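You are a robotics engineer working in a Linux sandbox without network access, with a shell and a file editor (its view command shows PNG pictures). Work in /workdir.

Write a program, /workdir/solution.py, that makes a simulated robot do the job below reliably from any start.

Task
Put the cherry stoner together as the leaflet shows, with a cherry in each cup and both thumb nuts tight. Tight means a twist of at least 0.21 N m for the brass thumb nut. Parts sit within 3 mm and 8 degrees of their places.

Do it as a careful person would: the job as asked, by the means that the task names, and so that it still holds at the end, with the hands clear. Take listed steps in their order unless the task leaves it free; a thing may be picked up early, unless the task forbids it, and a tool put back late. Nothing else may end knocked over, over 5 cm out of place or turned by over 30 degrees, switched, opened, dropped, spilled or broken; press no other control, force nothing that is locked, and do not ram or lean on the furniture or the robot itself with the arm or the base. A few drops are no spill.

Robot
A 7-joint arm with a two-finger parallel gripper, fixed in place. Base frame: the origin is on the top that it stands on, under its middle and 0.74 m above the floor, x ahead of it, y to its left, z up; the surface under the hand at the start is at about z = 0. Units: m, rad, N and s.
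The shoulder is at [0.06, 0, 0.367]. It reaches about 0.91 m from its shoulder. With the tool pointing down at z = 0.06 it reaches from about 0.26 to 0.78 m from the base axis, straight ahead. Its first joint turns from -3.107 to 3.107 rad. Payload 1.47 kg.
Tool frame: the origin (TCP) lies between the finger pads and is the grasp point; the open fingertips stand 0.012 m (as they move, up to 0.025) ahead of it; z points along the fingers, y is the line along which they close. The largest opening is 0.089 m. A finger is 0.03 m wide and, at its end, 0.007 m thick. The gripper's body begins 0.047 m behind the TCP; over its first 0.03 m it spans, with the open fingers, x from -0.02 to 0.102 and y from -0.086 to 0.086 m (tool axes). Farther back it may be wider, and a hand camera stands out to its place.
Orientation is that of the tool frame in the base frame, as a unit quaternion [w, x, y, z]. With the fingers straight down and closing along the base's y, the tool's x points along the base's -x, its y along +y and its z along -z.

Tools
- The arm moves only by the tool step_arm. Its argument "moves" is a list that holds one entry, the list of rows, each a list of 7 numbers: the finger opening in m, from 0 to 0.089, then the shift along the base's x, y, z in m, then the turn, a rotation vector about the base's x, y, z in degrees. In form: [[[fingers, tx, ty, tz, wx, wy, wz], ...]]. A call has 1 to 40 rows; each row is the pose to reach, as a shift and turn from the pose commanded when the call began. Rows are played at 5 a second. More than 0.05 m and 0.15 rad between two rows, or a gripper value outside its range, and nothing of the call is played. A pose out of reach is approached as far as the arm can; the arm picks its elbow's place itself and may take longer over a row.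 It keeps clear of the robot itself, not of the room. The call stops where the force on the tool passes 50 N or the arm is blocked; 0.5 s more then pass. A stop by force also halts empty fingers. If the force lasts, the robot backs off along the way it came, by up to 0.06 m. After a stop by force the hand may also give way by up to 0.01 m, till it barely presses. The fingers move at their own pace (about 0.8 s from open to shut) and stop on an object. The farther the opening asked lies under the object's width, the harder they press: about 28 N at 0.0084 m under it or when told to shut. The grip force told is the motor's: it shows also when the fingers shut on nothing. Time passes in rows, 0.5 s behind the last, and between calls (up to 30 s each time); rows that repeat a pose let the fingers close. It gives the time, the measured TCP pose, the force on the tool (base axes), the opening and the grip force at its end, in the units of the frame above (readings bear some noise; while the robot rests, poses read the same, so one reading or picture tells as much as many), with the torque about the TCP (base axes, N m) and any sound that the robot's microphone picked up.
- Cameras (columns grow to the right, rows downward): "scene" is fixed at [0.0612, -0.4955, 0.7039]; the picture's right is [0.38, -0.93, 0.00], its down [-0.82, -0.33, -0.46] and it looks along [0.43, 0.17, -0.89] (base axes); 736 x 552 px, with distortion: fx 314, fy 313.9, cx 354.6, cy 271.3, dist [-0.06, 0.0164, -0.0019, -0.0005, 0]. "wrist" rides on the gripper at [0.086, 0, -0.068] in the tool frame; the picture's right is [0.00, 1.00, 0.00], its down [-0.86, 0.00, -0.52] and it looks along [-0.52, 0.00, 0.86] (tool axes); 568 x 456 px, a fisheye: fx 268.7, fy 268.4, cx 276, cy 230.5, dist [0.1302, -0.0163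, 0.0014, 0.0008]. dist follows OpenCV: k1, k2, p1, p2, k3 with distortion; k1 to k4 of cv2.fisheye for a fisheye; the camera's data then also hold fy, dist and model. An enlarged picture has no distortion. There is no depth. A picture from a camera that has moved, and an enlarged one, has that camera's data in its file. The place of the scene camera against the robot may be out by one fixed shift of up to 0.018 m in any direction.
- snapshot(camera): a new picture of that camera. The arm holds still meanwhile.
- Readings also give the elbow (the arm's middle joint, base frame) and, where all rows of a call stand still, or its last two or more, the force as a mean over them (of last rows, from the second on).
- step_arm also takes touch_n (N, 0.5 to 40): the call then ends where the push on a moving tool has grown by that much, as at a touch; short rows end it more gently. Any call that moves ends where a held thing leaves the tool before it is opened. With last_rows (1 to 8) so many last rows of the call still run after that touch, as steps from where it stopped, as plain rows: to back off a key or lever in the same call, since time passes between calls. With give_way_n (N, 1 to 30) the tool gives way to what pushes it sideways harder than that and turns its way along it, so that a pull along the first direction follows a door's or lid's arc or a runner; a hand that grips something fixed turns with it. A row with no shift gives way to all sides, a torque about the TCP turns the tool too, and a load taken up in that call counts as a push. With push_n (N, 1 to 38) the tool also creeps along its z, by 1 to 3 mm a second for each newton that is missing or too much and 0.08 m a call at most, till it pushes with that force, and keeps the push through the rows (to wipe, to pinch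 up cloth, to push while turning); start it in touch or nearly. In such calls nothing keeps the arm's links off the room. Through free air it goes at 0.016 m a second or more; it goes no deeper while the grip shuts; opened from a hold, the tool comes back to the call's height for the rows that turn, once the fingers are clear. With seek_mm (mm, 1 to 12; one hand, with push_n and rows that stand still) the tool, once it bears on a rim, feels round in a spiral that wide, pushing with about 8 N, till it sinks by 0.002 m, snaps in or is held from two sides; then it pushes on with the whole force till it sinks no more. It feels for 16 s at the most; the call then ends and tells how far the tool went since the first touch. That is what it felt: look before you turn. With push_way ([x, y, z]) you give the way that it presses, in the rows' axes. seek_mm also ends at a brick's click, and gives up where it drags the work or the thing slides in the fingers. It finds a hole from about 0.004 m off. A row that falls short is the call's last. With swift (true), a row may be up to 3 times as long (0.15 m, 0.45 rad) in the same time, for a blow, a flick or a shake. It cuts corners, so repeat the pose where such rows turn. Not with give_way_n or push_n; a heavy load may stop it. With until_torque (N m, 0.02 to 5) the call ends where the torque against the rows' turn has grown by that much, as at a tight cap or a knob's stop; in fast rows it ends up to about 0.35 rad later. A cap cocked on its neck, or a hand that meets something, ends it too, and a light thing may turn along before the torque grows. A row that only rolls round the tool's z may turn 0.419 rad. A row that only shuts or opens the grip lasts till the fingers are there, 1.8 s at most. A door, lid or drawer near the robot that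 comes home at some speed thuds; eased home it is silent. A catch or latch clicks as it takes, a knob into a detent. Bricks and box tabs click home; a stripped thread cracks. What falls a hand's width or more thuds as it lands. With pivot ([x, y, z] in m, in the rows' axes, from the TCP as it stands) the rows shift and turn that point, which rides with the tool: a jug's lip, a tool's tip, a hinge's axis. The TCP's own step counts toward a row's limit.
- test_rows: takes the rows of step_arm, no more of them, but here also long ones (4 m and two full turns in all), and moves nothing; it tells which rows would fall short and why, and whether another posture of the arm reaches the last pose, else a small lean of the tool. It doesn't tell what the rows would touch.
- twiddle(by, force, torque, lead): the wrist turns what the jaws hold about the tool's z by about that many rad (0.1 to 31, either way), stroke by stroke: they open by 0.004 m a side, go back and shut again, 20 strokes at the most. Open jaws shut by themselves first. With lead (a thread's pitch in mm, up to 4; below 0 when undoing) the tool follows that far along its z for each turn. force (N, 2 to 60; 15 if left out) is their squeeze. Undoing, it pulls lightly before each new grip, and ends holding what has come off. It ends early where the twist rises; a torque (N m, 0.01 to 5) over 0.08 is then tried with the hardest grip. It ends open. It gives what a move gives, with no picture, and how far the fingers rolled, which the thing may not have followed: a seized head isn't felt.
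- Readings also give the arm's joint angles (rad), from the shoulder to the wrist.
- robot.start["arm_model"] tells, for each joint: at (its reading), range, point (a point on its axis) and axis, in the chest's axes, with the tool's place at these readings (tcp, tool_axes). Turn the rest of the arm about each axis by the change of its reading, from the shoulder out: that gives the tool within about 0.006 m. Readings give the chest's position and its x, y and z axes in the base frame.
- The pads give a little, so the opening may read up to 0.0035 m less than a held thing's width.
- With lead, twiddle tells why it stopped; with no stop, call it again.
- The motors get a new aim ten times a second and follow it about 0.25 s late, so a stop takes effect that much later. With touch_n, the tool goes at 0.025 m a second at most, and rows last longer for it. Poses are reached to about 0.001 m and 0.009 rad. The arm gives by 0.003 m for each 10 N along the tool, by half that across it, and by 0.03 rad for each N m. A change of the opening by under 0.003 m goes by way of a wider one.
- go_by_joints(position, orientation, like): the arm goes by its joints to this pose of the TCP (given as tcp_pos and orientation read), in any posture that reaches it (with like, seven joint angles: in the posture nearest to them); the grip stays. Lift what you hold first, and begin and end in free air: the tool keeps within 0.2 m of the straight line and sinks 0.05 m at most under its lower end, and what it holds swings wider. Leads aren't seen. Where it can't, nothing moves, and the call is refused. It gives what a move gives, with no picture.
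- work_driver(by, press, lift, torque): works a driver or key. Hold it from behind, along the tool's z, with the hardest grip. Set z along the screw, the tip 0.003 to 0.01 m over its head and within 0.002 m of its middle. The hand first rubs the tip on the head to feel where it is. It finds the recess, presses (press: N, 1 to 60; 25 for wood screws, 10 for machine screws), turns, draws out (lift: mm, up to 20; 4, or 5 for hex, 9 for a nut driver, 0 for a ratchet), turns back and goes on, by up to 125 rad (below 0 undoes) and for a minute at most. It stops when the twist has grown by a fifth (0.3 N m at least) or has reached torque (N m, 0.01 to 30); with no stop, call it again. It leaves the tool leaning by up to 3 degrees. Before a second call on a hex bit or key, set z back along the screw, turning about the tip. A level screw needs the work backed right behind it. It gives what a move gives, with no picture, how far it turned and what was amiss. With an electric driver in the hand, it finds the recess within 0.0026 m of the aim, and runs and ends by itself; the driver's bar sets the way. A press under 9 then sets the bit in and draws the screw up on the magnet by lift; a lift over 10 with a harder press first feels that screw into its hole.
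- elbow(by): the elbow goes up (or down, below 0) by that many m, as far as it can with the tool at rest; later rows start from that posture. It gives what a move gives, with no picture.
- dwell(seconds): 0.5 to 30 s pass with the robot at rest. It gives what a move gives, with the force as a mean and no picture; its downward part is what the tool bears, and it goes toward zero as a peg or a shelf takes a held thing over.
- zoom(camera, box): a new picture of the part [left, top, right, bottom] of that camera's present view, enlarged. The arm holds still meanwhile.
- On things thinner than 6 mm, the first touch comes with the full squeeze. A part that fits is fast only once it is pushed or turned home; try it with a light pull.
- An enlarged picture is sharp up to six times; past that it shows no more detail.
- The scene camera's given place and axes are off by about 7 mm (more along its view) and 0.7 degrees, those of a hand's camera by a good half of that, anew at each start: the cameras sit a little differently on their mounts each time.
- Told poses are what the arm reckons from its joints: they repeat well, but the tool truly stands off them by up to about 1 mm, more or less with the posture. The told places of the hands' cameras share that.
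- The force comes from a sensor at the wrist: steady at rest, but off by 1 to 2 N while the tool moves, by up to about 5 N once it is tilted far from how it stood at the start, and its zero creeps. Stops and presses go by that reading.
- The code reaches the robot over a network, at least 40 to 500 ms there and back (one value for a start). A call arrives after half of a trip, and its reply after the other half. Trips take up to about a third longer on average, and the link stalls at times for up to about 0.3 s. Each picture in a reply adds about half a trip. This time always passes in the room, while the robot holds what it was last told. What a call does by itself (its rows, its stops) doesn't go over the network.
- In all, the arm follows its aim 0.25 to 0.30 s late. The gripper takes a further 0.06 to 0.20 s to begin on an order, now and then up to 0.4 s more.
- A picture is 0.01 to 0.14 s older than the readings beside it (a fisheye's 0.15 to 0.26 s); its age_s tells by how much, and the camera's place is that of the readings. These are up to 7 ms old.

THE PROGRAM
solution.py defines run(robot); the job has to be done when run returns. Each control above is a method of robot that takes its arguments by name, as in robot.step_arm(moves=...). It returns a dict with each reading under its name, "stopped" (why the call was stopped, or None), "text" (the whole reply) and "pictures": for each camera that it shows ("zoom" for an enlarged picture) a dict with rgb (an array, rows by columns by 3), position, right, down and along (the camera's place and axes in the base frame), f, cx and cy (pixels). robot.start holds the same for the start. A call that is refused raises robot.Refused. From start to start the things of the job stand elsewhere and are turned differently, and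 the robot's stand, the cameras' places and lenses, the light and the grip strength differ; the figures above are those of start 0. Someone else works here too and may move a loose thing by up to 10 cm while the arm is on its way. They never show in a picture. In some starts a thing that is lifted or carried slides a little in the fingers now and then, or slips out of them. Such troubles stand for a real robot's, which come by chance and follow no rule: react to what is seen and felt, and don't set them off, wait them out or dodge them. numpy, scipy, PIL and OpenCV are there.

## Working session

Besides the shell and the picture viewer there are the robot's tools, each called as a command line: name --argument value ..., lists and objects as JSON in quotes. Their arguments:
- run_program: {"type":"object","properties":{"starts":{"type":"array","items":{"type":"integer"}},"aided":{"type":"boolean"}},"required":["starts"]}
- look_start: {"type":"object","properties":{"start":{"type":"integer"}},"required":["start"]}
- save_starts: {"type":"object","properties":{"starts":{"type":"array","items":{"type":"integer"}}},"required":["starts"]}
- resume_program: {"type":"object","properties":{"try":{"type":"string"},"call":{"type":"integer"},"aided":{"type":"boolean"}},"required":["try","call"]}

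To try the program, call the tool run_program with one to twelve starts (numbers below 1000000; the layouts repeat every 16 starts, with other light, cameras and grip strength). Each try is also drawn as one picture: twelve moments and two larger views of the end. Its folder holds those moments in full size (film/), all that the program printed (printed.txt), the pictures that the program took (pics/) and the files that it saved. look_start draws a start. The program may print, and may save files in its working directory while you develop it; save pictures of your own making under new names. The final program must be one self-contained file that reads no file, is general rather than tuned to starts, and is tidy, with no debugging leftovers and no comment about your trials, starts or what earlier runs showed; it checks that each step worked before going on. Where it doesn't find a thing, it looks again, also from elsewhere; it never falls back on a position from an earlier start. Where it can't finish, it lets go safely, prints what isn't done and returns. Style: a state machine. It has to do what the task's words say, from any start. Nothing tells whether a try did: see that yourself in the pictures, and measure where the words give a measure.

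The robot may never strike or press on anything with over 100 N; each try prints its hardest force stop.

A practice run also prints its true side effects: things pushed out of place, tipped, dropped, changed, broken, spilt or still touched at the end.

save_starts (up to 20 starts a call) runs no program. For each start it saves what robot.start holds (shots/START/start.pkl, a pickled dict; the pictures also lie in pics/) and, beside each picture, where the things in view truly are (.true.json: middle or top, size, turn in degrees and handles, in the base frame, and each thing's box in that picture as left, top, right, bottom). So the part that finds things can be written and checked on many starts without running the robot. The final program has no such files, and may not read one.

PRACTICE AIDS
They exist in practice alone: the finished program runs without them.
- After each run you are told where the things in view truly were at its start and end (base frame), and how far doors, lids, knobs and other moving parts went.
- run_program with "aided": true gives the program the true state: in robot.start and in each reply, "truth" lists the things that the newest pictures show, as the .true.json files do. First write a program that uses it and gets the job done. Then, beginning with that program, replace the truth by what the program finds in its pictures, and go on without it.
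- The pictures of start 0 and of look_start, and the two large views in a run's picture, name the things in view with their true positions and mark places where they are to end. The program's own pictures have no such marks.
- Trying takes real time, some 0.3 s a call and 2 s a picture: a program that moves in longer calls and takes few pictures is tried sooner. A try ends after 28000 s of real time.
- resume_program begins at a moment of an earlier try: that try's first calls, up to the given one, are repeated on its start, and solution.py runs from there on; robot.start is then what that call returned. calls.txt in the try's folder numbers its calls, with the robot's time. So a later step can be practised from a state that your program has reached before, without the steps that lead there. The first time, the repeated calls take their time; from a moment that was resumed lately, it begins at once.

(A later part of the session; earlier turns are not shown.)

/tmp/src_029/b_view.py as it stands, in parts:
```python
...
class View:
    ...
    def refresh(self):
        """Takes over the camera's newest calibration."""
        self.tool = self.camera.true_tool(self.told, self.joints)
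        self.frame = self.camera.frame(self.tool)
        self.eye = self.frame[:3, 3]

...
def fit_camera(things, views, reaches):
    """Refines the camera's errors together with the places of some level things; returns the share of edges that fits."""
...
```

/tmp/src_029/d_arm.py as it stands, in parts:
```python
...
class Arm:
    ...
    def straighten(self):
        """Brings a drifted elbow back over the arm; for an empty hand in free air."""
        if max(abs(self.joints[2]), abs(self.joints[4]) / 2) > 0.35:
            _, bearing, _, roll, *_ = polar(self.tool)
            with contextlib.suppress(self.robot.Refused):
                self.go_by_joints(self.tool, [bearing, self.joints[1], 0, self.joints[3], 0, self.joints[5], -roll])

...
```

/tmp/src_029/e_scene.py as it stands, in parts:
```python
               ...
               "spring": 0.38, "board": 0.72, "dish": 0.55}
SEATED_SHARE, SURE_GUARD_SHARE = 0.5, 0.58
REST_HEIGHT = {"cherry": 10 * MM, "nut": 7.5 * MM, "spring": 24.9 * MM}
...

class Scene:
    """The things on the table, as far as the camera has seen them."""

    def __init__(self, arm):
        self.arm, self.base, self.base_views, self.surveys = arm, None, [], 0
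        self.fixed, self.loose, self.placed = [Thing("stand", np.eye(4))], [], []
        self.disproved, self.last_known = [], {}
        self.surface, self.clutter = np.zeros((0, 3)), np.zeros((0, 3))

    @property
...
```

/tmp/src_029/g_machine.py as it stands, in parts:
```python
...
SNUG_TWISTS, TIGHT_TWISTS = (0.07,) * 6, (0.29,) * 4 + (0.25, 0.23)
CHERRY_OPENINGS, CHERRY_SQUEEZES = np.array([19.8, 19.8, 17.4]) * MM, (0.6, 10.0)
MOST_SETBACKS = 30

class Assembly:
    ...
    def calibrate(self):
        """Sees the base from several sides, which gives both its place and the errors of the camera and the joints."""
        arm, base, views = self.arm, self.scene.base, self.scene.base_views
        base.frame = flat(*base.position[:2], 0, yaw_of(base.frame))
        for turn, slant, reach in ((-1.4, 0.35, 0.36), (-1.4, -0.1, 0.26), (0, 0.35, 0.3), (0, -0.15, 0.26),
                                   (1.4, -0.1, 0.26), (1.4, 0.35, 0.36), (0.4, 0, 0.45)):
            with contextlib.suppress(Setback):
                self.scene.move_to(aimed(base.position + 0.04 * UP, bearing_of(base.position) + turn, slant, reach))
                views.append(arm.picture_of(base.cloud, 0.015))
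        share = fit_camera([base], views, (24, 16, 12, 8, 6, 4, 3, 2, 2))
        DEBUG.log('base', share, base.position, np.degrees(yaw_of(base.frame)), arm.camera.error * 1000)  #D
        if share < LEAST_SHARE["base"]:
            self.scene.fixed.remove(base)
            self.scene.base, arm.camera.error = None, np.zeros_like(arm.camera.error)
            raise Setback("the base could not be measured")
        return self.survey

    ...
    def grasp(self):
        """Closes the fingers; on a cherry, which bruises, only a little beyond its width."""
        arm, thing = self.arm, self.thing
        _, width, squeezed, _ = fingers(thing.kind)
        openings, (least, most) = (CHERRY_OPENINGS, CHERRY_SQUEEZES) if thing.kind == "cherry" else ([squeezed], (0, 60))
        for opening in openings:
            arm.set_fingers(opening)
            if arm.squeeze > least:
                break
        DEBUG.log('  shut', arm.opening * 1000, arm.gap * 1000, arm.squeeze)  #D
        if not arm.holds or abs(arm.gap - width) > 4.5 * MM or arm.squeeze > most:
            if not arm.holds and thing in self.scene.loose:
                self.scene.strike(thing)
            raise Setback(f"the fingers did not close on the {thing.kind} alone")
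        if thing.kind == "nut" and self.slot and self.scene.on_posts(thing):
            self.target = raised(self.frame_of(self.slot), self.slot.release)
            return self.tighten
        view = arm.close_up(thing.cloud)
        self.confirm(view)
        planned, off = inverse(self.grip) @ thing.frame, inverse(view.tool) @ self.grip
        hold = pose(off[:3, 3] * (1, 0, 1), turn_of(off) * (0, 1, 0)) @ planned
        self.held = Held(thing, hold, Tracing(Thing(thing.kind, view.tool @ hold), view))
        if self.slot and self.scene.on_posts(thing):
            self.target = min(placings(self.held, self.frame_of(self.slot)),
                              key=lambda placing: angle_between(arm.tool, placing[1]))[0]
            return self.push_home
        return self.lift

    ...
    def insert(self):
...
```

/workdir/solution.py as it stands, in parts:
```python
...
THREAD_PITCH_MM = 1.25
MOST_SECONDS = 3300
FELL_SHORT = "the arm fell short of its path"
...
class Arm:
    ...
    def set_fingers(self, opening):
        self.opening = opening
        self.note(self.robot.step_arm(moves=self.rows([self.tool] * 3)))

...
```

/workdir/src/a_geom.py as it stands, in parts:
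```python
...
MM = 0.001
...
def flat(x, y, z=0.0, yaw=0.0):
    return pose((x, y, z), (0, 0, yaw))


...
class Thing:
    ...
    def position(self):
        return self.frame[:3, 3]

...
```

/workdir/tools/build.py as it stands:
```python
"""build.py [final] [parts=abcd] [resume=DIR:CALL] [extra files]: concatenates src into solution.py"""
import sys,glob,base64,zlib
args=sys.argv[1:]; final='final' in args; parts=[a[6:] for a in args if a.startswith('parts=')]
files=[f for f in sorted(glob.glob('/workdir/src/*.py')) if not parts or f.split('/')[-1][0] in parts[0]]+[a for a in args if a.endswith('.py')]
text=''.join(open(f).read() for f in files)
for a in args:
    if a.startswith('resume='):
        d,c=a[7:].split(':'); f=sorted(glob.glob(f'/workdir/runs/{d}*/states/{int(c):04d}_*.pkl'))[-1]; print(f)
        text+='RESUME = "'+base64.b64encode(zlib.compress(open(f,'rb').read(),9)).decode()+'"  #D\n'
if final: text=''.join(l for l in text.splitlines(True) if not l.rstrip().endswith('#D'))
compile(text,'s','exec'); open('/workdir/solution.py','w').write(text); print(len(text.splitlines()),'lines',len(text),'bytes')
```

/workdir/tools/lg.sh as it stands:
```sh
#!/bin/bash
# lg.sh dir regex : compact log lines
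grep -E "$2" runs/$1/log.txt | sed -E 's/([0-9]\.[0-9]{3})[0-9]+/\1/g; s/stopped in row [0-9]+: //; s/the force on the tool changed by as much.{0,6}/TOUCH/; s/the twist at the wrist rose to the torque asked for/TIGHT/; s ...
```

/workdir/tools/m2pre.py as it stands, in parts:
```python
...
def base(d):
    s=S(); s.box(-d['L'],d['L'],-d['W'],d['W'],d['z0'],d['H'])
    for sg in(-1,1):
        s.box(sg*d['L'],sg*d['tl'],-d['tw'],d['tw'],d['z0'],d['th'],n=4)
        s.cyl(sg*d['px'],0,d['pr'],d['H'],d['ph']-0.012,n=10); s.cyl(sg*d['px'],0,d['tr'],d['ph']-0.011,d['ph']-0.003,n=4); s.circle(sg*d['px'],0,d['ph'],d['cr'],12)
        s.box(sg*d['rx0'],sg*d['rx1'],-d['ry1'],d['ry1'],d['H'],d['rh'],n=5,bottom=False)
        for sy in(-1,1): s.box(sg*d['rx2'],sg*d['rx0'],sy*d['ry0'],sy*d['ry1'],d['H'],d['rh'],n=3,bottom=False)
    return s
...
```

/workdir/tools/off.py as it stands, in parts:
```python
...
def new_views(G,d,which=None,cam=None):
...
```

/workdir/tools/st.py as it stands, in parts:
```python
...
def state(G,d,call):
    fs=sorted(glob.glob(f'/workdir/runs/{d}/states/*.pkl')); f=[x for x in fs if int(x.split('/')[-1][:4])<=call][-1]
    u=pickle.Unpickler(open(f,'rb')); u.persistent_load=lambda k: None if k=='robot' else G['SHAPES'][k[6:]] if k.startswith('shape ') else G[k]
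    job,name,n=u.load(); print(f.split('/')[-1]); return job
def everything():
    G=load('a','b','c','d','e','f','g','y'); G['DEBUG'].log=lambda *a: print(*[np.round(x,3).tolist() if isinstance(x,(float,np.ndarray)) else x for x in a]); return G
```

View /workdir/viz/a.png

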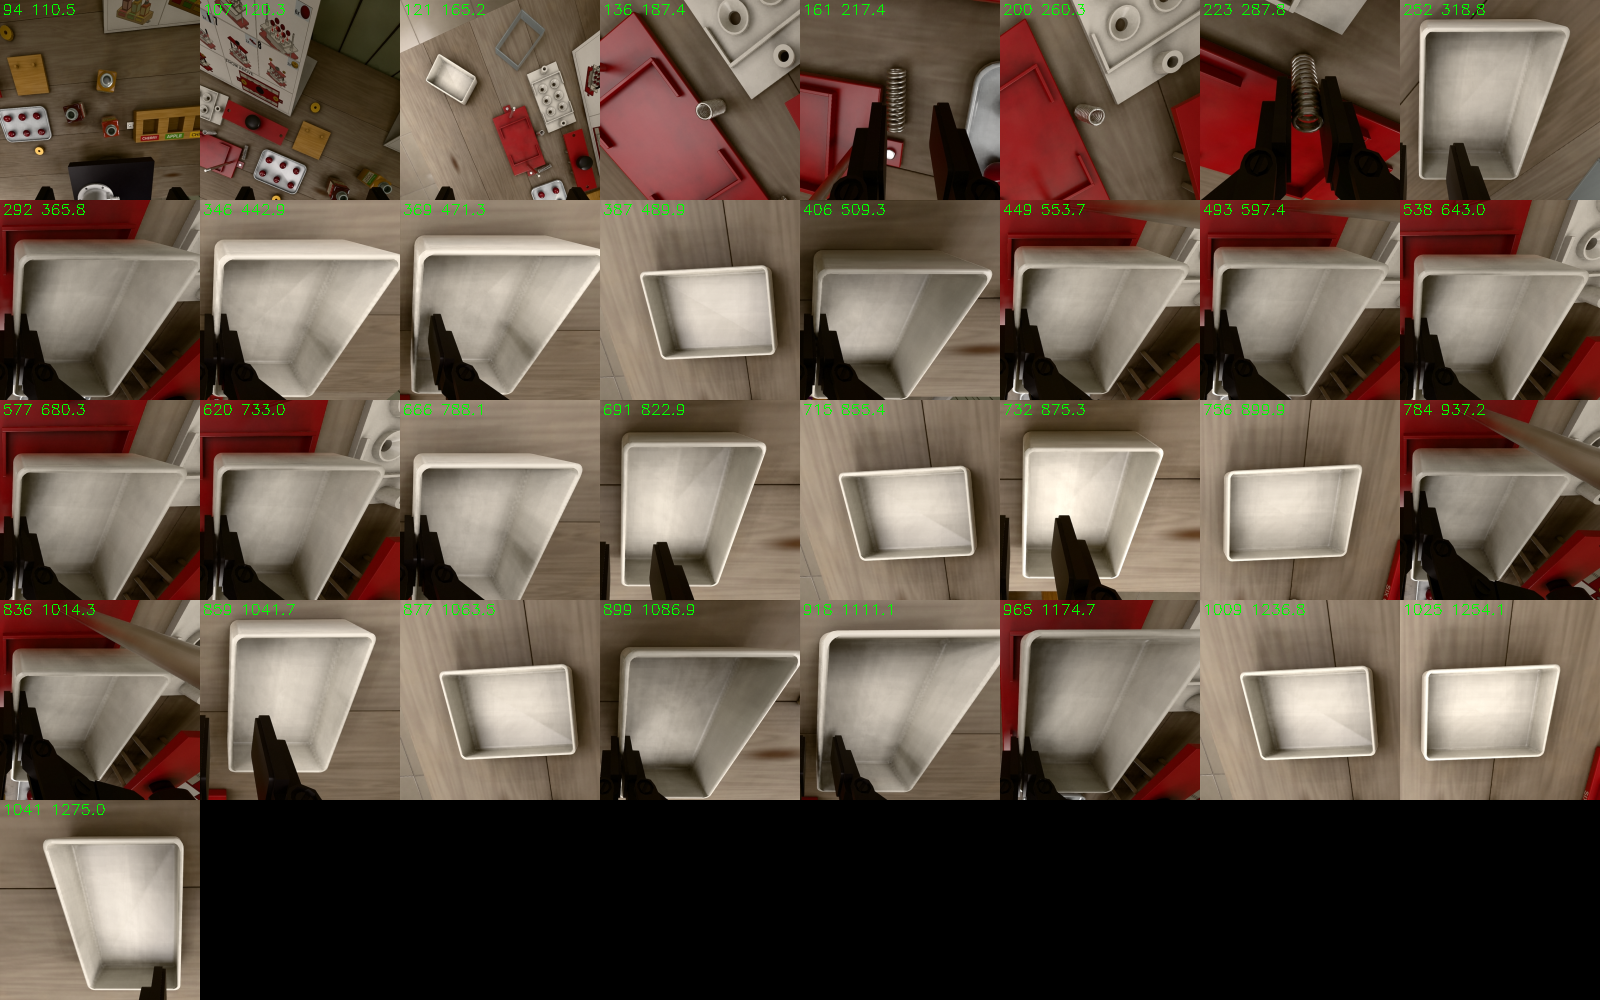

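View /workdir/viz/b.png

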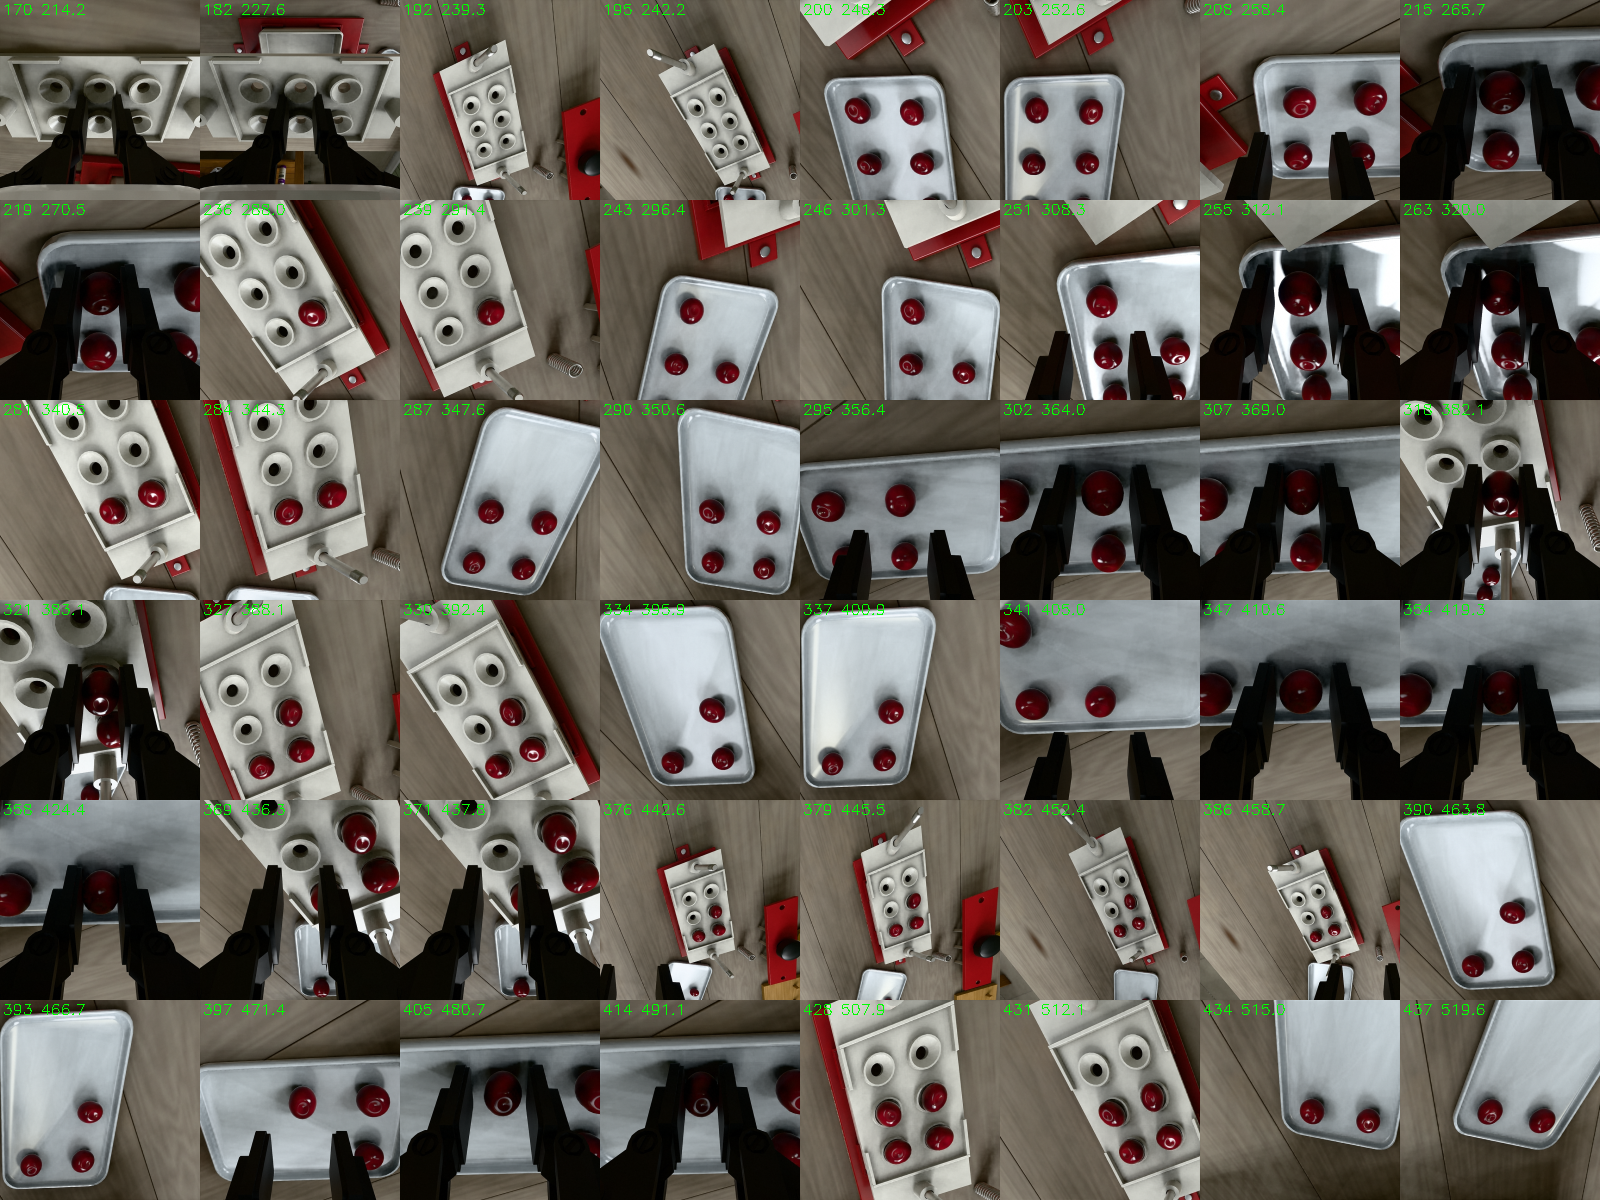

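```bash
cd /workdir && sed -i 's/np.array(\[19.8, 19.8, 17.4\]) \* MM, (0.6, 10.0)/np.array([19.8, 19.8, 19.0, 18.2, 17.4]) * MM, (1.0, 10.0)/; s/^MOST_SETBACKS = 30/MOST_SETBACKS = 45/' src/g_machine.py && grep -n "^CHERRY_OPEN\|^MOST_SETB" src/g_machine.py && python - <<'E'
p='src/g_machine.py'; s=open(p).read()
old="            arm.set_fingers(opening)\n"
assert s.count(old)==1
open(p,'w').write(s.replace(old,old+"            DEBUG.log('  step', opening * 1000, arm.gap * 1000, arm.squeeze)  #D\n"))
E
python tools/build.py && sed -i 's/^MOST_SECONDS = 3300/MOST_SECONDS = 500/' solution.py && grep -n "^MOST_SECONDS" solution.py
```

```text
28:CHERRY_OPENINGS, CHERRY_SQUEEZES = np.array([19.8, 19.8, 19.0, 18.2, 17.4]) * MM, (1.0, 10.0)
29:MOST_SETBACKS = 45
2087 lines 112513 bytes
764:MOST_SECONDS = 500
```

run_program --starts '[141,143]' --aided true

```text
start 141: the program ran to its end; ended at 515 s after 417 calls; force stops 1, the hardest at 50 N; side effects: none; picture: runs/030_start141/film.png
truly, at the start (base frame, m): white stone tub middle [0.796, -0.094, 0.018], turned 38.0 degrees; white cup plate middle [0.633, -0.373, 0.012], turned -179.0 degrees; ripe cherry middle [0.335, -0.283, 0.014], turned -180.0 degrees; ripe cherry middle [0.284, -0.284, 0.014], turned -113.0 degrees; ripe cherry middle [0.234, -0.284, 0.014], turned -46.0 degrees; ripe cherry middle [0.338, -0.231, 0.014], turned 21.0 degrees; ripe cherry middle [0.285, -0.23, 0.014], turned 88.0 degrees; ripe cherry middle [0.233, -0.23, 0.014], turned 155.0 degrees; clear splash guard middle [0.825, -0.329, 0.014], turned -59.0 degrees; red punch head middle [0.412, -0.381, 0.038], turned 177.0 degrees; coil spring middle [0.544, -0.294, 0.025], turned -20.0 degrees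; coil spring middle [0.423, -0.273, 0.007], turned 6.0 degrees; brass thumb nut middle [0.259, -0.16, 0.008], turned -166.0 degrees; brass thumb nut middle [0.259, -0.503, 0.008], turned 116.0 degrees; cherry glaze bottle middle [0.095, -0.29, 0.064], turned -172.0 degrees; apple glaze bottle middle [0.0, -0.36, 0.064], turned 168.0 degrees
truly, at the end (base frame, m): white stone tub middle [0.539, -0.226, 0.028], turned 0.0 degrees; white cup plate middle [0.633, -0.373, 0.012], turned -179.0 degrees; ripe cherry middle [0.335, -0.283, 0.014], turned -180.0 degrees; ripe cherry middle [0.284, -0.284, 0.014], turned -113.0 degrees; ripe cherry middle [0.234, -0.284, 0.014], turned -46.0 degrees; ripe cherry middle [0.338, -0.231, 0.014], turned 21.0 degrees; ripe cherry middle [0.285, -0.23, 0.014], turned 88.0 degrees; ripe cherry middle [0.233, -0.23, 0.014], turned 155.0 degrees; clear splash guard middle [0.825, -0.329, 0.014], turned -59.0 degrees; red punch head middle [0.412, -0.381, 0.038], turned 177.0 degrees; coil spring middle [0.569, -0.05, 0.025], turned 11.0 degrees; coil spring middle [0.414, -0.057, 0.007], turned 88.0 degrees; brass thumb nut middle [0.259, -0.16, 0.008], turned -166.0 degrees; brass thumb nut middle [0.259, -0.503, 0.008], turned 116.0 degrees; shallow cherry dish middle [0.285, -0.257, 0.006], turned 180.0 degrees; stoner leaflet middle [0.527, -0.557, 0.133], turned 176.0 degrees
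Stopped, since the time ran out. Not done: tub, plate, cherry, cherry, cherry, cherry, cherry, cherry, guard, spring, spring, head, nut, nut

start 143: the program ran to its end; ended at 519 s after 419 calls; force stops 0; side effects: none; picture: runs/030_start143/film.png
truly, at the start (base frame, m): white stone tub middle [0.66, -0.005, 0.018], turned -21.0 degrees; white cup plate middle [0.584, -0.325, 0.012], turned -172.0 degrees; ripe cherry middle [0.319, -0.144, 0.014], turned 153.0 degrees; ripe cherry middle [0.273, -0.122, 0.014], turned -140.0 degrees; ripe cherry middle [0.229, -0.099, 0.014], turned -73.0 degrees; ripe cherry middle [0.345, -0.099, 0.014], turned -6.0 degrees; ripe cherry middle [0.299, -0.074, 0.014], turned 61.0 degrees; ripe cherry middle [0.252, -0.05, 0.014], turned 128.0 degrees; clear splash guard middle [0.798, -0.315, 0.014], turned -172.0 degrees; red punch head middle [0.36, -0.325, 0.038], turned 180.0 degrees; coil spring middle [0.093, -0.447, 0.025], turned 121.0 degrees; coil spring middle [0.356, -0.258, 0.025], turned -93.0 degrees; brass thumb nut middle [0.056, -0.353, 0.008], turned -94.0 degrees; brass thumb nut middle [0.349, -0.393, 0.008], turned -30.0 degrees; peg board middle [0.178, -0.35, 0.013], turned -180.0 degrees; cherry glaze bottle middle [0.045, -0.24, 0.064], turned -172.0 degrees
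truly, at the end (base frame, m): white stone tub middle [0.49, -0.174, 0.028], turned 0.0 degrees; white cup plate middle [0.49, -0.176, 0.058], turned 180.0 degrees; ripe cherry middle [0.452, -0.195, 0.062], turned -117.0 degrees; ripe cherry middle [0.49, -0.156, 0.063], turned 139.0 degrees; ripe cherry middle [0.332, -0.134, 0.014], turned -105.0 degrees; ripe cherry middle [0.452, -0.156, 0.063], turned 89.0 degrees; ripe cherry middle [0.49, -0.196, 0.063], turned -15.0 degrees; ripe cherry middle [0.528, -0.196, 0.063], turned 145.0 degrees; clear splash guard middle [0.798, -0.315, 0.014], turned -172.0 degrees; red punch head middle [0.36, -0.325, 0.038], turned 180.0 degrees; coil spring middle [0.093, -0.447, 0.025], turned 121.0 degrees; coil spring middle [0.356, -0.258, 0.025], turned -93.0 degrees; brass thumb nut middle [0.056, -0.353, 0.008], turned -94.0 degrees; brass thumb nut middle [0.349, -0.393, 0.008], turned -30.0 degrees; shallow cherry dish middle [0.286, -0.098, 0.006], turned 153.0 degrees; peg board middle [0.178, -0.35, 0.013], turned -180.0 degrees
Stopped, since the time ran out. Not done: cherry, guard, spring, spring, head, nut, nut
```

```bash
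cd /workdir && python tools/build.py final; tools/lg.sh 030_start143 "step|SETBACK|between" 110; echo; tools/lg.sh 030_start141 "base|camera|tub|tipped|lowered|hold|seat|grip|confirm|SETB|shut" 200 | grep -v "> " | tail -60; grep -n "50\.\|passed 50\|force on the tool pass" runs/030_start141/trace.txt | grep -i "stop" | cut -c1-260 | head -5
```

```text
2007 lines 105031 bytes
[134s v30] step 0.0 2.8 25.1
[185s v38] step 0.0 22.8 27.7
[242s v46] step 19.8 22.4 8.0
[294s v53] step 19.8 21.6 3.8
[342s v60] step 19.8 21.2 5.2
[393s v67] step 19.8 21.2 3.3
[441s v74] step 19.8 21.6 3.0
[494s v81] step 19.8 22.0 4.1

[218s v57] confirm 0.805 [0.305,-0.275,0.0] ERR[-3.5,-3.3,-0.1] lean 0.0/0
[225s v58] confirm 0.893 [0.067,0.362,-0.0] ERR[-3.5,-2.9,-0.1] lean 0.0/0
[230s v58] shut 9.0 15.3 19.0
[231s v59] confirm 0.442 [0.098,0.250,0.0] ERR[-1.4,0.3,-1.1] lean 0.0/0
[234s v59] seat [0.510,-0.099,0.053,0.063,0.000,-0.001] slot False top 0.103
[240s v60] hold 10 0.428 0.357 [-3.544,0.842,-0.005] [-0.5,-3.3,-0.0] ERR[-1.2,-0.2,-1.1] lean 0.2/0 15.3 19.3
[246s v60] lowered [-0.305,0.641,-0.878] [-0.7,-0.8,2.1] [-0.01,-0.05,0.0] 15.3
[256s v62] grip [0.459,-0.692,0.033,-0.74,-0.065,-0.404] gap 0.002 slot False
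[261s v63] confirm 0.600 [0.868,0.155,0.0] ERR[-5.7,-2.6,0.5] lean 90.0/90
[268s v64] confirm 0.752 [0.505,0.085,0.0] ERR[-4.1,-1.5,0.5] lean 90.0/90
[273s v64] shut 9.0 15.3 17.0
[274s v65] confirm 0.694 [-0.724,-0.096,-0.0] ERR[-0.9,-1.6,0.5] lean 90.0/90
[277s v65] seat [0.377,-0.167,0.033,0.123,0.264,-0.308] slot False top 0.191
[288s v66] hold 16 0.538 0.285 [-0.617,1.383,1.718] [0.1,-12.1,-0.2] ERR[1.1,-0.3,0.8] lean 90.2/90 15.3 17.0
[291s v66] lowered [0.097,-0.004,0.606] [1.2,-0.5,0.4] [0.1,0.14,0.06] TOUCH3
[304s v68] fit tub [0.61,0.56,0.09,0.56,0.56,0.56,0.56] [0.794,-0.099,-0.0] ERR[-2.0,-5.4,-0.0] lean 0.0/0 yaw -0.7
[304s v68] grip [0.711,-0.092,0.038,0.743,-0.0,0.0] gap 0.008 slot True
[309s v69] confirm 0.705 [0.691,-1.964,0.0] ERR[-1.3,-7.4,-0.0] lean 0.0/0 yaw -0.7
[315s v70] confirm 0.659 [-0.397,-0.063,0.0] ERR[-1.7,-7.4,0.0] lean 0.0/0 yaw -0.8
[320s v70] shut 0.0 2.7 24.7
[321s v71] confirm 0.424 [0.723,-1.409,0.0] ERR[-4.0,-5.8,0.0] lean 0.0/0 yaw 0.6
[324s v71] seat [0.51,-0.362,0.048,0.356,0.000,-0.000] slot True top 0.197
[332s v72] hold 20 0.579 0.854 [2.679,-0.622,-2.644] [0.5,-0.1,0.0] ERR[-6.3,-1.1,-0.1] lean 0.1/0 yaw -0.4 2.7 25.0
[332s v72] seat [0.507,-0.365,0.045,0.359,-0.007,-0.006] slot True top 0.067
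[334s v73] hold 20 0.856 0.856 [0.306,-0.094,-0.135] [0.1,0.1,0.0] ERR[-3.4,0.2,2.7] lean 0.1/0 yaw -0.5 2.7 24.6
[342s v73] tipped [-1,1] [0.233,-0.478,3.985] [0.9,-2.0,0.2] [-0.03,-0.05,0.22] 
[343s v73] lowered [-0.164,-0.477,2.783] [0.0,-1.2,0.5] [0.02,-0.08,0.12] TOUCH
[353s v75] sits tub False 0.694 [-0.235,-4.530,-0.538] 0.410 ERR[-3.4,-4.2,-0.5] lean 0.4/0 yaw -0.4
[353s v75] SETBACK check tub the tub does not sit right [0.450,-0.294,0.268] 
[360s v77] fit tub [0.72,0.67,0.17,0.66,0.67,0.67,0.68] [0.534,-0.227,0.01] ERR[-4.1,-3.9,-0.0] lean 0.0/0 yaw -0.4
[360s v77] grip [0.51,-0.371,0.048,0.364,0.0,-0.0] gap 0.008 slot True
[368s v78] confirm 0.684 [0.791,-0.820,-0.0] ERR[-3.3,-4.7,-0.0] lean 0.0/0 yaw -0.2
[376s v79] confirm 0.618 [0.079,0.092,0.0] ERR[-3.3,-4.6,-0.0] lean 0.0/0 yaw -0.2
[378s v79] shut 0.0 2.7 24.9
[379s v80] confirm 0.419 [-0.805,-0.073,0.0] ERR[-5.1,-2.7,-0.0] lean 0.0/0 yaw 0.2
[382s v80] seat [0.510,-0.362,0.048,0.356,0.0,-0.000] slot True top 0.070
[384s v81] hold 30 0.527 0.597 [4.845,0.019,-2.557] [-0.4,2.2,0.0] ERR[-4.4,-0.7,0.1] lean 0.1/0 yaw -0.1 2.7 24.8
[394s v81] tipped [1,1] [0.708,-0.639,7.503] [-4.4,-1.6,6.3] [0.03,0.33,-0.11] 
[395s v81] lowered [0.608,-0.739,7.602] [-1.9,-1.2,0.5] [0.03,0.09,-0.05] TOUCH
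[398s v82] hold 30 0.490 0.603 [5.029,0.020,-2.757] [-0.4,2.7,0.0] ERR[-4.9,-0.9,-0.4] lean 0.2/0 yaw -0.3 2.7 25.7
[408s v82] tipped [-1,1] [-1.089,-1.241,3.298] [-0.9,-3.2,0.2] [-0.05,-0.03,0.2] 
[409s v82] lowered [-0.283,-1.241,-0.103] [-0.3,-2.7,-0.3] [-0.02,-0.06,0.16] TOUCH
[419s v84] sits tub False 0.747 [-0.445,-4.937,-0.610] 0.327 ERR[-4.6,-4.5,-0.6] lean 0.3/0 yaw -0.8
[419s v84] SETBACK check tub the tub does not sit right [0.449,-0.293,0.269] 
[427s v86] fit tub [0.64,0.58,0.14,0.56,0.6,0.57,0.58] [0.536,-0.228,0.01] ERR[-3.3,-4.3,-0.0] lean 0.0/0 yaw -0.5
[427s v86] grip [0.511,-0.371,0.048,0.361,0.0,0.0] gap 0.008 slot True
[436s v87] confirm 0.852 [1.661,-0.939,-0.0] ERR[-1.7,-5.2,-0.0] lean 0.0/0 yaw -0.6
[442s v88] confirm 0.829 [0.589,0.163,0.0] ERR[-1.1,-5.1,-0.0] lean 0.0/0 yaw -0.5
[447s v88] shut 0.0 3.1 25.6
[448s v89] confirm 0.727 [0.437,-1.848,-0.0] ERR[-0.6,-4.9,-0.0] lean 0.0/0 yaw -0.3
[451s v89] seat [0.509,-0.363,0.048,0.357,-0.003,0.010] slot True top 0.070
[453s v90] hold 45 0.733 0.679 [-1.055,0.543,2.305] [-0.4,-2.2,-0.0] ERR[-0.6,-1.1,-0.6] lean 0.4/0 yaw -0.1 2.7 25.5
[464s v90] tipped [-1,1] [1.724,-0.448,4.913] [3.2,-1.4,0.5] [-0.05,-0.12,0.3] 
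[466s v90] lowered [1.727,-0.748,1.912] [2.4,-1.4,-1.4] [0.06,-0.2,0.26] TOUCH
[475s v92] sits tub False 0.748 [-1.238,-4.408,-0.864] 0.393 ERR[-4.4,-4.1,-0.9] lean 0.4/0 yaw -0.4
[475s v92] SETBACK check tub the tub does not sit right [0.449,-0.293,0.268] 
[482s v94] fit tub [0.67,0.61,0.14,0.6,0.59,0.6,0.6] [0.535,-0.228,0.01] ERR[-3.3,-4.1,-0.0] lean 0.0/0 yaw -0.1
[482s v94] grip [0.510,-0.371,0.048,0.369,0.0,0.0] gap 0.008 slot True
[491s v95] confirm 0.835 [1.906,-0.776,-0.0] ERR[-1.4,-4.9,-0.0] lean 0.0/0 yaw -0.2
[499s v96] confirm 0.738 [0.171,-0.066,0.0] ERR[-1.2,-4.9,-0.0] lean 0.0/0 yaw -0.4
241:241 go_by_joints   {'position': [0.4314517626458814,-0.06281692125082963,0.06379704414478268],'orientation': [-0.10874619397423922,0.978715423781215,-0.022481302234455828,0.1725832425199995],'like': [-0.16752689656819916,0.449,0.0,2.562,0.0,0.52,-0.1215945
```

```bash
cd /workdir && for d in runs/030_start141 runs/030_start143 runs/028_*; do echo $d; tools/lg.sh $(basename $d) "\] (base|camera) " 230; done; grep -n -A48 "^def fit_camera" src/b_view.py; sed -n 241p runs/030_start141/trace.txt | cut -c250-520; python tools/vv.py 030_start141 5 0.55 0 1 2 3 4 5 6 7 8
```

```text
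runs/030_start141
[39s v8] base 0.520 [0.533,-0.224,0.0] -0.301 [-2.958,-2.919,-0.066,-9.788,-5.366,5.396,0.0,-0.800,-0.931,1.411,-3.669,1.907,0.0]
[88s v26] camera [0.535,-0.223,-0.0] -0.344 [-2.723,-1.575,1.669,-3.898,-11.102,3.582,-0.0,-1.074,-0.215,-0.434,-0.947,1.123,0.0]
runs/030_start143
[36s v8] base 0.929 [0.490,-0.175,-0.0] 0.038 [0.945,0.189,-4.311,-2.374,-0.257,-0.180,0.0,-0.323,0.511,1.564,-1.075,-3.332,0.0]
[83s v26] camera [0.490,-0.174,-0.0] 0.050 [0.954,0.134,-4.325,-2.674,-0.452,-0.192,-0.0,0.196,0.891,1.325,-0.968,-3.211,0.0]
runs/028_start112
[42s v8] base 0.876 [0.439,-0.224,-0.0] -0.031 [1.121,-2.351,4.426,2.916,1.847,-8.839,0.0,0.283,-0.008,0.046,-0.865,0.381,-0.0]
[100s v26] camera [0.439,-0.224,-0.0] 0.055 [1.258,-2.454,4.605,2.459,1.757,-10.619,-0.0,-0.155,0.058,0.159,-0.375,0.044,-0.0]
runs/028_start113
[47s v9] base 0.886 [0.434,0.116,-0.0] 44.918 [4.330,-0.544,5.320,-1.823,-0.786,2.312,0.0,0.746,-0.646,0.339,-1.346,0.749,0.0]
[100s v27] camera [0.435,0.116,-0.0] 44.903 [4.552,-1.044,5.975,-2.740,-1.115,1.668,-0.0,-0.273,-1.131,-0.578,-1.475,0.441,0.0]
runs/028_start114
[44s v8] base 0.593 [0.440,-0.175,0.0] -0.028 [-3.983,-3.652,6.897,-5.557,-2.734,-2.245,-0.0,1.488,1.557,1.829,-0.713,-1.201,-0.0]
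[102s v26] camera [0.440,-0.174,0.0] 0.025 [-3.698,-2.034,11.593,-2.800,-5.634,-2.707,-0.0,0.234,-0.574,0.207,0.647,0.042,-0.0]
runs/028_start115
[40s v8] base 0.865 [0.439,-0.224,-0.0] -0.044 [-0.831,1.167,-3.587,1.262,-0.857,0.616,-0.0,-0.145,0.880,0.67,-0.638,1.832,0.0]
[90s v26] camera [0.44,-0.224,-0.0] 0.067 [-0.606,0.842,-3.530,0.279,-0.535,-1.827,-0.0,-0.511,0.606,0.346,-0.680,1.056,-0.0]
runs/028_start116
[36s v8] base 0.884 [0.439,-0.225,-0.0] -0.134 [-4.152,2.598,-2.433,-1.470,-3.880,1.215,-0.0,-0.523,-1.739,-1.417,-0.859,0.794,0.0]
[82s v26] camera [0.439,-0.225,-0.0] -0.070 [-3.888,2.517,-2.369,-1.621,-4.658,0.548,-0.0,-0.569,-0.926,-1.277,-0.790,0.555,0.0]
runs/028_start118
[43s v8] base 0.839 [0.470,0.151,-0.0] 45.001 [-1.519,-3.010,1.545,-1.926,1.922,-1.555,-0.0,0.163,0.360,-0.142,-1.079,1.459,-0.0]
[101s v26] camera [0.470,0.151,-0.0] 45.007 [-1.065,-3.261,2.003,-2.669,0.603,-1.920,-0.0,-0.461,-0.024,0.251,-1.310,0.435,-0.0]
runs/028_start120
[40s v8] base 0.871 [0.489,-0.224,-0.0] 0.009 [4.137,-1.224,4.468,0.623,2.646,3.944,0.0,0.320,1.042,-0.577,-1.150,0.796,0.0]
[94s v26] camera [0.489,-0.225,-0.0] -0.037 [4.207,-1.463,4.451,-0.291,2.823,2.783,0.0,-0.154,-0.222,-0.411,-0.811,0.438,0.0]
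runs/028_start122
[40s v8] base 0.911 [0.489,-0.175,-0.0] -0.157 [-5.344,2.716,-1.524,0.708,0.900,-0.666,-0.0,-1.010,-0.877,-0.702,-1.519,1.641,-0.0]
[93s v26] camera [0.489,-0.175,-0.0] -0.050 [-5.148,3.033,-1.725,2.024,0.285,-1.999,-0.0,0.030,0.129,-0.887,-1.310,1.688,-0.0]
runs/028_start124
[40s v8] base 0.883 [0.439,-0.175,-0.0] -0.069 [-1.341,-4.257,-7.371,-4.527,-4.741,-11.382,-0.0,0.570,-0.275,0.886,-0.668,0.703,-0.0]
[93s v26] camera [0.440,-0.175,-0.0] -0.091 [-1.026,-4.993,-6.939,-6.066,-5.482,-11.747,0.0,0.118,-0.63,0.376,-1.341,0.143,-0.0]
runs/028_start125
[40s v8] base 0.857 [0.540,-0.224,0.0] 0.003 [2.156,-2.401,-1.931,-0.285,6.077,4.07,0.0,-1.215,0.605,0.982,-1.400,0.330,0.0]
[96s v26] camera [0.539,-0.224,-0.0] 0.048 [1.895,-2.461,-1.824,-0.576,7.261,2.712,0.0,-0.845,0.100,0.714,-0.914,0.525,-0.0]
runs/028_start126
[37s v8] base 0.794 [0.439,-0.224,-0.0] 0.011 [3.158,2.654,-2.806,2.939,2.696,1.222,0.0,-0.611,0.194,0.462,-0.835,0.963,0.0]
[83s v26] camera [0.439,-0.224,-0.0] -0.037 [3.356,2.424,-2.715,2.396,2.388,1.163,0.0,-0.800,-0.616,-0.026,-0.749,0.537,0.0]
runs/028_start127
[41s v8] base 0.802 [0.49,-0.174,-0.0] 0.179 [0.290,-3.469,2.486,-0.129,-1.268,2.822,-0.0,-0.073,-0.386,-0.853,0.533,1.999,0.0]
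197:def fit_camera(things, views, reaches):
198-    """Refines the camera's errors together with the places of some level things; returns the share of edges that fits."""
199-    camera, moved = views[0].camera, np.zeros((len(things), 6))
200-    spread = np.r_[camera.ERROR_SPREAD, np.tile((0.01, 0.01, 0, 0, 0, 0.05), len(things))]
201-    for reach in reaches:
202-        parts = []
203-        for view, (k, thing) in itertools.product(views, enumerate(things)):
204-            points, pulls, offsets, weights = view.pulls(thing, things[:k] + things[k + 1:], reach)
205-            turn, (axes, centres) = view.frame[:3, :3], camera.joint_axes(view.joints)
206-            by_joints = np.sum(pulls[:, None] * np.cross(axes, points[:, None] - centres), 2)
207-            by_camera = np.c_[pulls @ turn, np.cross(points - view.eye, pulls) @ turn, by_joints]
208-            by_thing = np.kron(np.eye(len(things))[k], np.c_[pulls, np.cross(points - thing.position, pulls)])
209-            parts.append((np.c_[-by_camera, by_thing], offsets, weights))
210-        step, fits = robust_step(*map(np.concatenate, zip(*parts)), spread, np.r_[camera.error, moved.ravel()], reach)
211-        camera.error, steps = camera.error + step[:13], step[13:].reshape(-1, 6)
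212-        moved += steps
213-        for thing, step in zip(things, steps):
214-            thing.frame = nudged(thing.frame, step)
215-        for view in views:
216-            view.refresh()
217-    return float(fits.sum()) / max(len(fits), 14 * len(views))
218-
219-
220-class Tracing:
221-    """The edges of a held thing just as one picture shows them; it stands in for the shape in later pictures."""
222-
223-    def __init__(self, thing, view):
224-        points, normals = view.outline(thing)
225-        points, back = apply(thing.frame, points), inverse(thing.frame)
226-        pixels, ranges = view.project(points), np.linalg.norm(points - view.eye, axis=1, keepdims=True)
227-        offsets, weights = view.nearest_edges(pixels, normals, 4)
228-        points = view.eye + unit(view.rays(pixels + offsets[:, None] * normals)) * ranges
229-        tangents = (normals[:, ::-1] * (1, -1)) @ (back @ view.frame)[:3, :2].T
230-        self.edges, self.bounds = (apply(back, points)[weights > 0.6], tangents[weights > 0.6]), thing.shape.bounds
231-
232-    def outline(self, _eye):
233-        return self.edges
1215945468825834]} -> 296s [354.1,-112.0,25.0] F[0.6,0.0,3.8] T[0.03,-0.16,0.0] gap 22.8 0.1N the force on the tool passed its limit at 50 N (the readings are from after the stop); the commanded pose is now the measured one 
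```

View /workdir/viz/a.png

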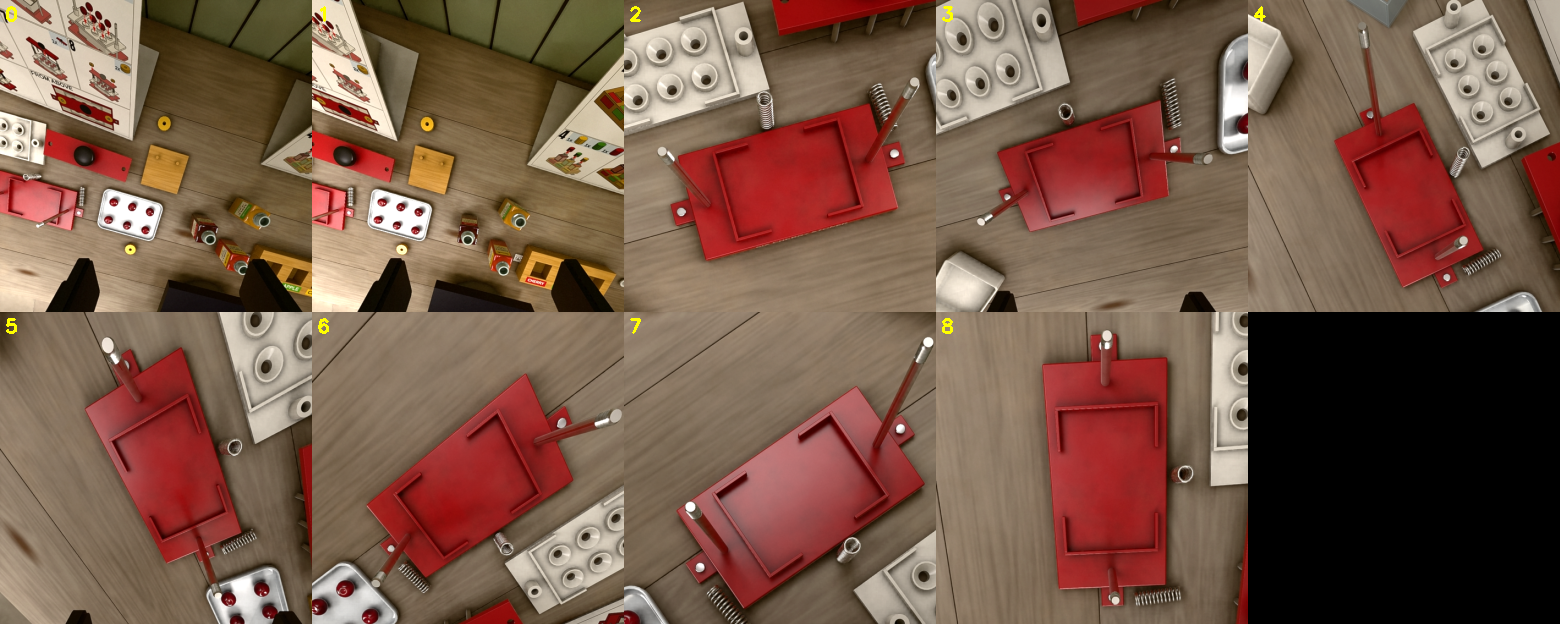

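```bash
cd /workdir && python - <<'E'
p='src/g_machine.py'; s=open(p).read()
old="        share = fit_camera([base], views, (24, 16, 12, 8, 6, 4, 3, 2, 2))\n"
assert old in s; s=s.replace(old,"        share = measure_base(base, views)\n"); open(p,'w').write(s)
p='src/e_scene.py'; s=open(p).read()
old="class Scene:\n"
new='''def measure_base(base, views):
    """Fits the base and the camera's errors from guesses round its frame till one fits well; returns the best share."""
    camera, guess, fits = views[0].camera, base.frame, []

    def adopt(frame, error):
        base.frame, camera.error = frame, error
        for view in views:
            view.refresh()

    for x, y in ((0, 0), (7, 0), (-7, 0), (0, 7), (0, -7), (14, 0), (-14, 0), (7, 7), (-7, -7), (7, -7), (-7, 7)):
        adopt(guess @ flat(x * MM, y * MM), np.zeros_like(camera.error))
        fits.append((fit_camera([base], views, (24, 16, 12, 8, 6, 4, 3, 2, 2)), base.frame, camera.error))
        DEBUG.log('  guess', x, y, fits[-1][0], base.position, camera.error[:6] * 1000)  #D
        if fits[-1][0] > SURE_BASE_SHARE:
            break
    share, frame, error = max(fits, key=lambda fit: fit[0])
    adopt(frame, error)
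    return share


class Scene:
'''
assert s.count(old)==1; s=s.replace(old,new)
s=s.replace("SEATED_SHARE, SURE_GUARD_SHARE = 0.5, 0.58","SEATED_SHARE, SURE_GUARD_SHARE, SURE_BASE_SHARE = 0.5, 0.58, 0.78")
open(p,'w').write(s)
p='src/d_arm.py'; s=open(p).read()
old='''        """Brings a drifted elbow back over the arm; for an empty hand in free air."""
        if max(abs(self.joints[2]), abs(self.joints[4]) / 2) > 0.35:
'''
new='''        """Brings a drifted elbow back over the arm if the empty hand is high enough, since it sinks on the way."""
        if self.tool[2, 3] > 0.2 and max(abs(self.joints[2]), abs(self.joints[4]) / 2) > 0.35:
'''
assert old in s; open(p,'w').write(s.replace(old,new))
E
cat > tools/cal.py <<'E'
import sys,time; sys.path.insert(0,'/workdir/tools')
from st import *
G=everything()
for d in sys.argv[1:]:
    L=open(f'runs/{d}/log.txt').read().splitlines()
    job=state(G,d,int([l for l in L if '> calibrate' in l][0].split()[-1])); b=job.scene.base
    n=int(re.match(r'\[\d+s v(\d+)',[l for l in L if '] base ' in l][0]).group(1))
    cam,V,T=new_views(G,f'runs/{d}',range(n-8,n+1),job.arm.camera)
    b.frame=G['flat'](*b.position[:2],0,G['yaw_of'](b.frame)); print(d,'guess',b.position.round(4).tolist())
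    t=time.time(); s=G['measure_base'](b,V); print('  =>',round(s,3),b.position.round(4).tolist(),'%.1fs'%(time.time()-t))
E
(timeout 70 python tools/cal.py 030_start141 028_start126 028_start112 >/tmp/b1 2>&1 & timeout 70 python tools/cal.py 028_start114 028_start113 >/tmp/b2 2>&1; wait); cat /tmp/b1 /tmp/b2; grep -h go_by_joints runs/028_*/trace.txt | sed -E "s/.*'position': \[[^,]*,[^,]*,([^]]*)\].*/\1/" | awk '{h[int($1*50)/50]++} END{for(k in h)print k,h[k]}' | sort -n | tr '\n' ';'
```

```text
0007_calibrate.pkl
030_start141 guess [0.533, -0.2231, 0.0]
  guess 0 0 0.52 [0.533, -0.225, 0.0] [-2.959, -2.919, -0.067, -9.789, -5.366, 5.397]
  guess 7 0 0.578 [0.541, -0.225, 0.0] [-0.986, -0.238, -1.501, 3.916, -23.163, -6.565]
  guess -7 0 0.394 [0.526, -0.223, -0.0] [-0.585, 1.621, -2.662, -0.723, -0.624, 2.794]
  guess 0 7 0.466 [0.53, -0.221, -0.0] [1.994, -1.04, 1.146, -9.142, -7.845, 0.596]
  guess 0 -7 0.731 [0.538, -0.223, -0.0] [-7.165, -1.654, -0.722, -2.352, -6.224, 0.7]
  guess 14 0 0.441 [0.543, -0.228, 0.0] [0.772, 0.045, -3.174, 7.477, -18.306, -2.793]
  guess -14 0 0.334 [0.52, -0.225, -0.0] [-0.988, 5.061, -1.172, 16.552, 15.956, -11.312]
  guess 7 7 0.445 [0.538, -0.221, 0.0] [-0.83, 4.12, 1.306, 1.358, -16.036, -9.554]
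  guess -7 -7 0.415 [0.528, -0.223, 0.0] [-5.515, 1.11, -2.188, 3.532, -0.368, -2.038]
  guess 7 -7 0.873 [0.54, -0.225, 0.0] [-7.707, -1.389, 0.774, 0.615, -6.591, -4.561]
  => 0.873 [0.5398, -0.2249, 0.0] 2.9s
0007_calibrate.pkl
028_start126 guess [0.4433, -0.2205, 0.0]
  guess 0 0 0.795 [0.44, -0.224, -0.0] [3.158, 2.655, -2.807, 2.939, 2.696, 1.223]
  => 0.795 [0.4395, -0.2245, -0.0] 0.3s
0007_calibrate.pkl
028_start112 guess [0.441, -0.2236, 0.0]
  guess 0 0 0.877 [0.44, -0.225, -0.0] [1.121, -2.351, 4.426, 2.916, 1.847, -8.84]
  => 0.877 [0.4395, -0.2249, -0.0] 0.3s
0007_calibrate.pkl
028_start114 guess [0.4387, -0.182, 0.0]
  guess 0 0 0.594 [0.44, -0.176, 0.0] [-3.983, -3.653, 6.898, -5.558, -2.734, -2.246]
  guess 7 0 0.503 [0.441, -0.175, 0.0] [-0.109, 1.857, 6.316, 5.403, -12.071, 4.814]
  guess -7 0 0.439 [0.435, -0.175, -0.0] [-3.583, 1.46, 1.37, -3.247, 3.231, -10.542]
  guess 0 7 0.723 [0.439, -0.174, -0.0] [-2.855, -1.821, 9.776, -3.648, -7.729, -3.44]
  guess 0 -7 0.4 [0.44, -0.183, 0.0] [-8.978, 1.484, 3.949, 8.394, 23.093, 9.128]
  guess 14 0 0.378 [0.451, -0.179, -0.0] [-1.452, 4.667, 3.084, 13.365, -9.563, 14.677]
  guess -14 0 0.367 [0.426, -0.178, -0.0] [1.608, 3.628, -4.694, 0.913, 1.392, -16.229]
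  guess 7 7 0.542 [0.44, -0.176, -0.0] [-0.608, 1.67, 5.814, -3.323, -9.842, 6.001]
  guess -7 -7 0.388 [0.438, -0.184, 0.0] [-9.442, 1.891, 1.558, 11.484, 26.198, -2.743]
  guess 7 -7 0.385 [0.445, -0.186, 0.0] [-5.12, 2.06, 5.216, 13.269, 8.635, 13.914]
  guess -7 7 0.41 [0.432, -0.178, -0.0] [-0.848, -3.186, 0.078, -14.202, 0.292, -4.015]
  => 0.723 [0.4392, -0.1737, -0.0] 3.3s
0013_calibrate.pkl
028_start113 guess [0.4372, 0.1214, 0.0]
  guess 0 0 0.899 [0.435, 0.116, -0.0] [4.406, -0.58, 5.459, -1.468, -0.957, 2.057]
  => 0.899 [0.4348, 0.1163, -0.0] 0.3s
0.06 14;0.1 2;0.12 1;0.24 2;0.26 3;0.28 37;0.3 20;0.32 9;0.34 2;0.36 2;0.38 13;0.4 1;
```

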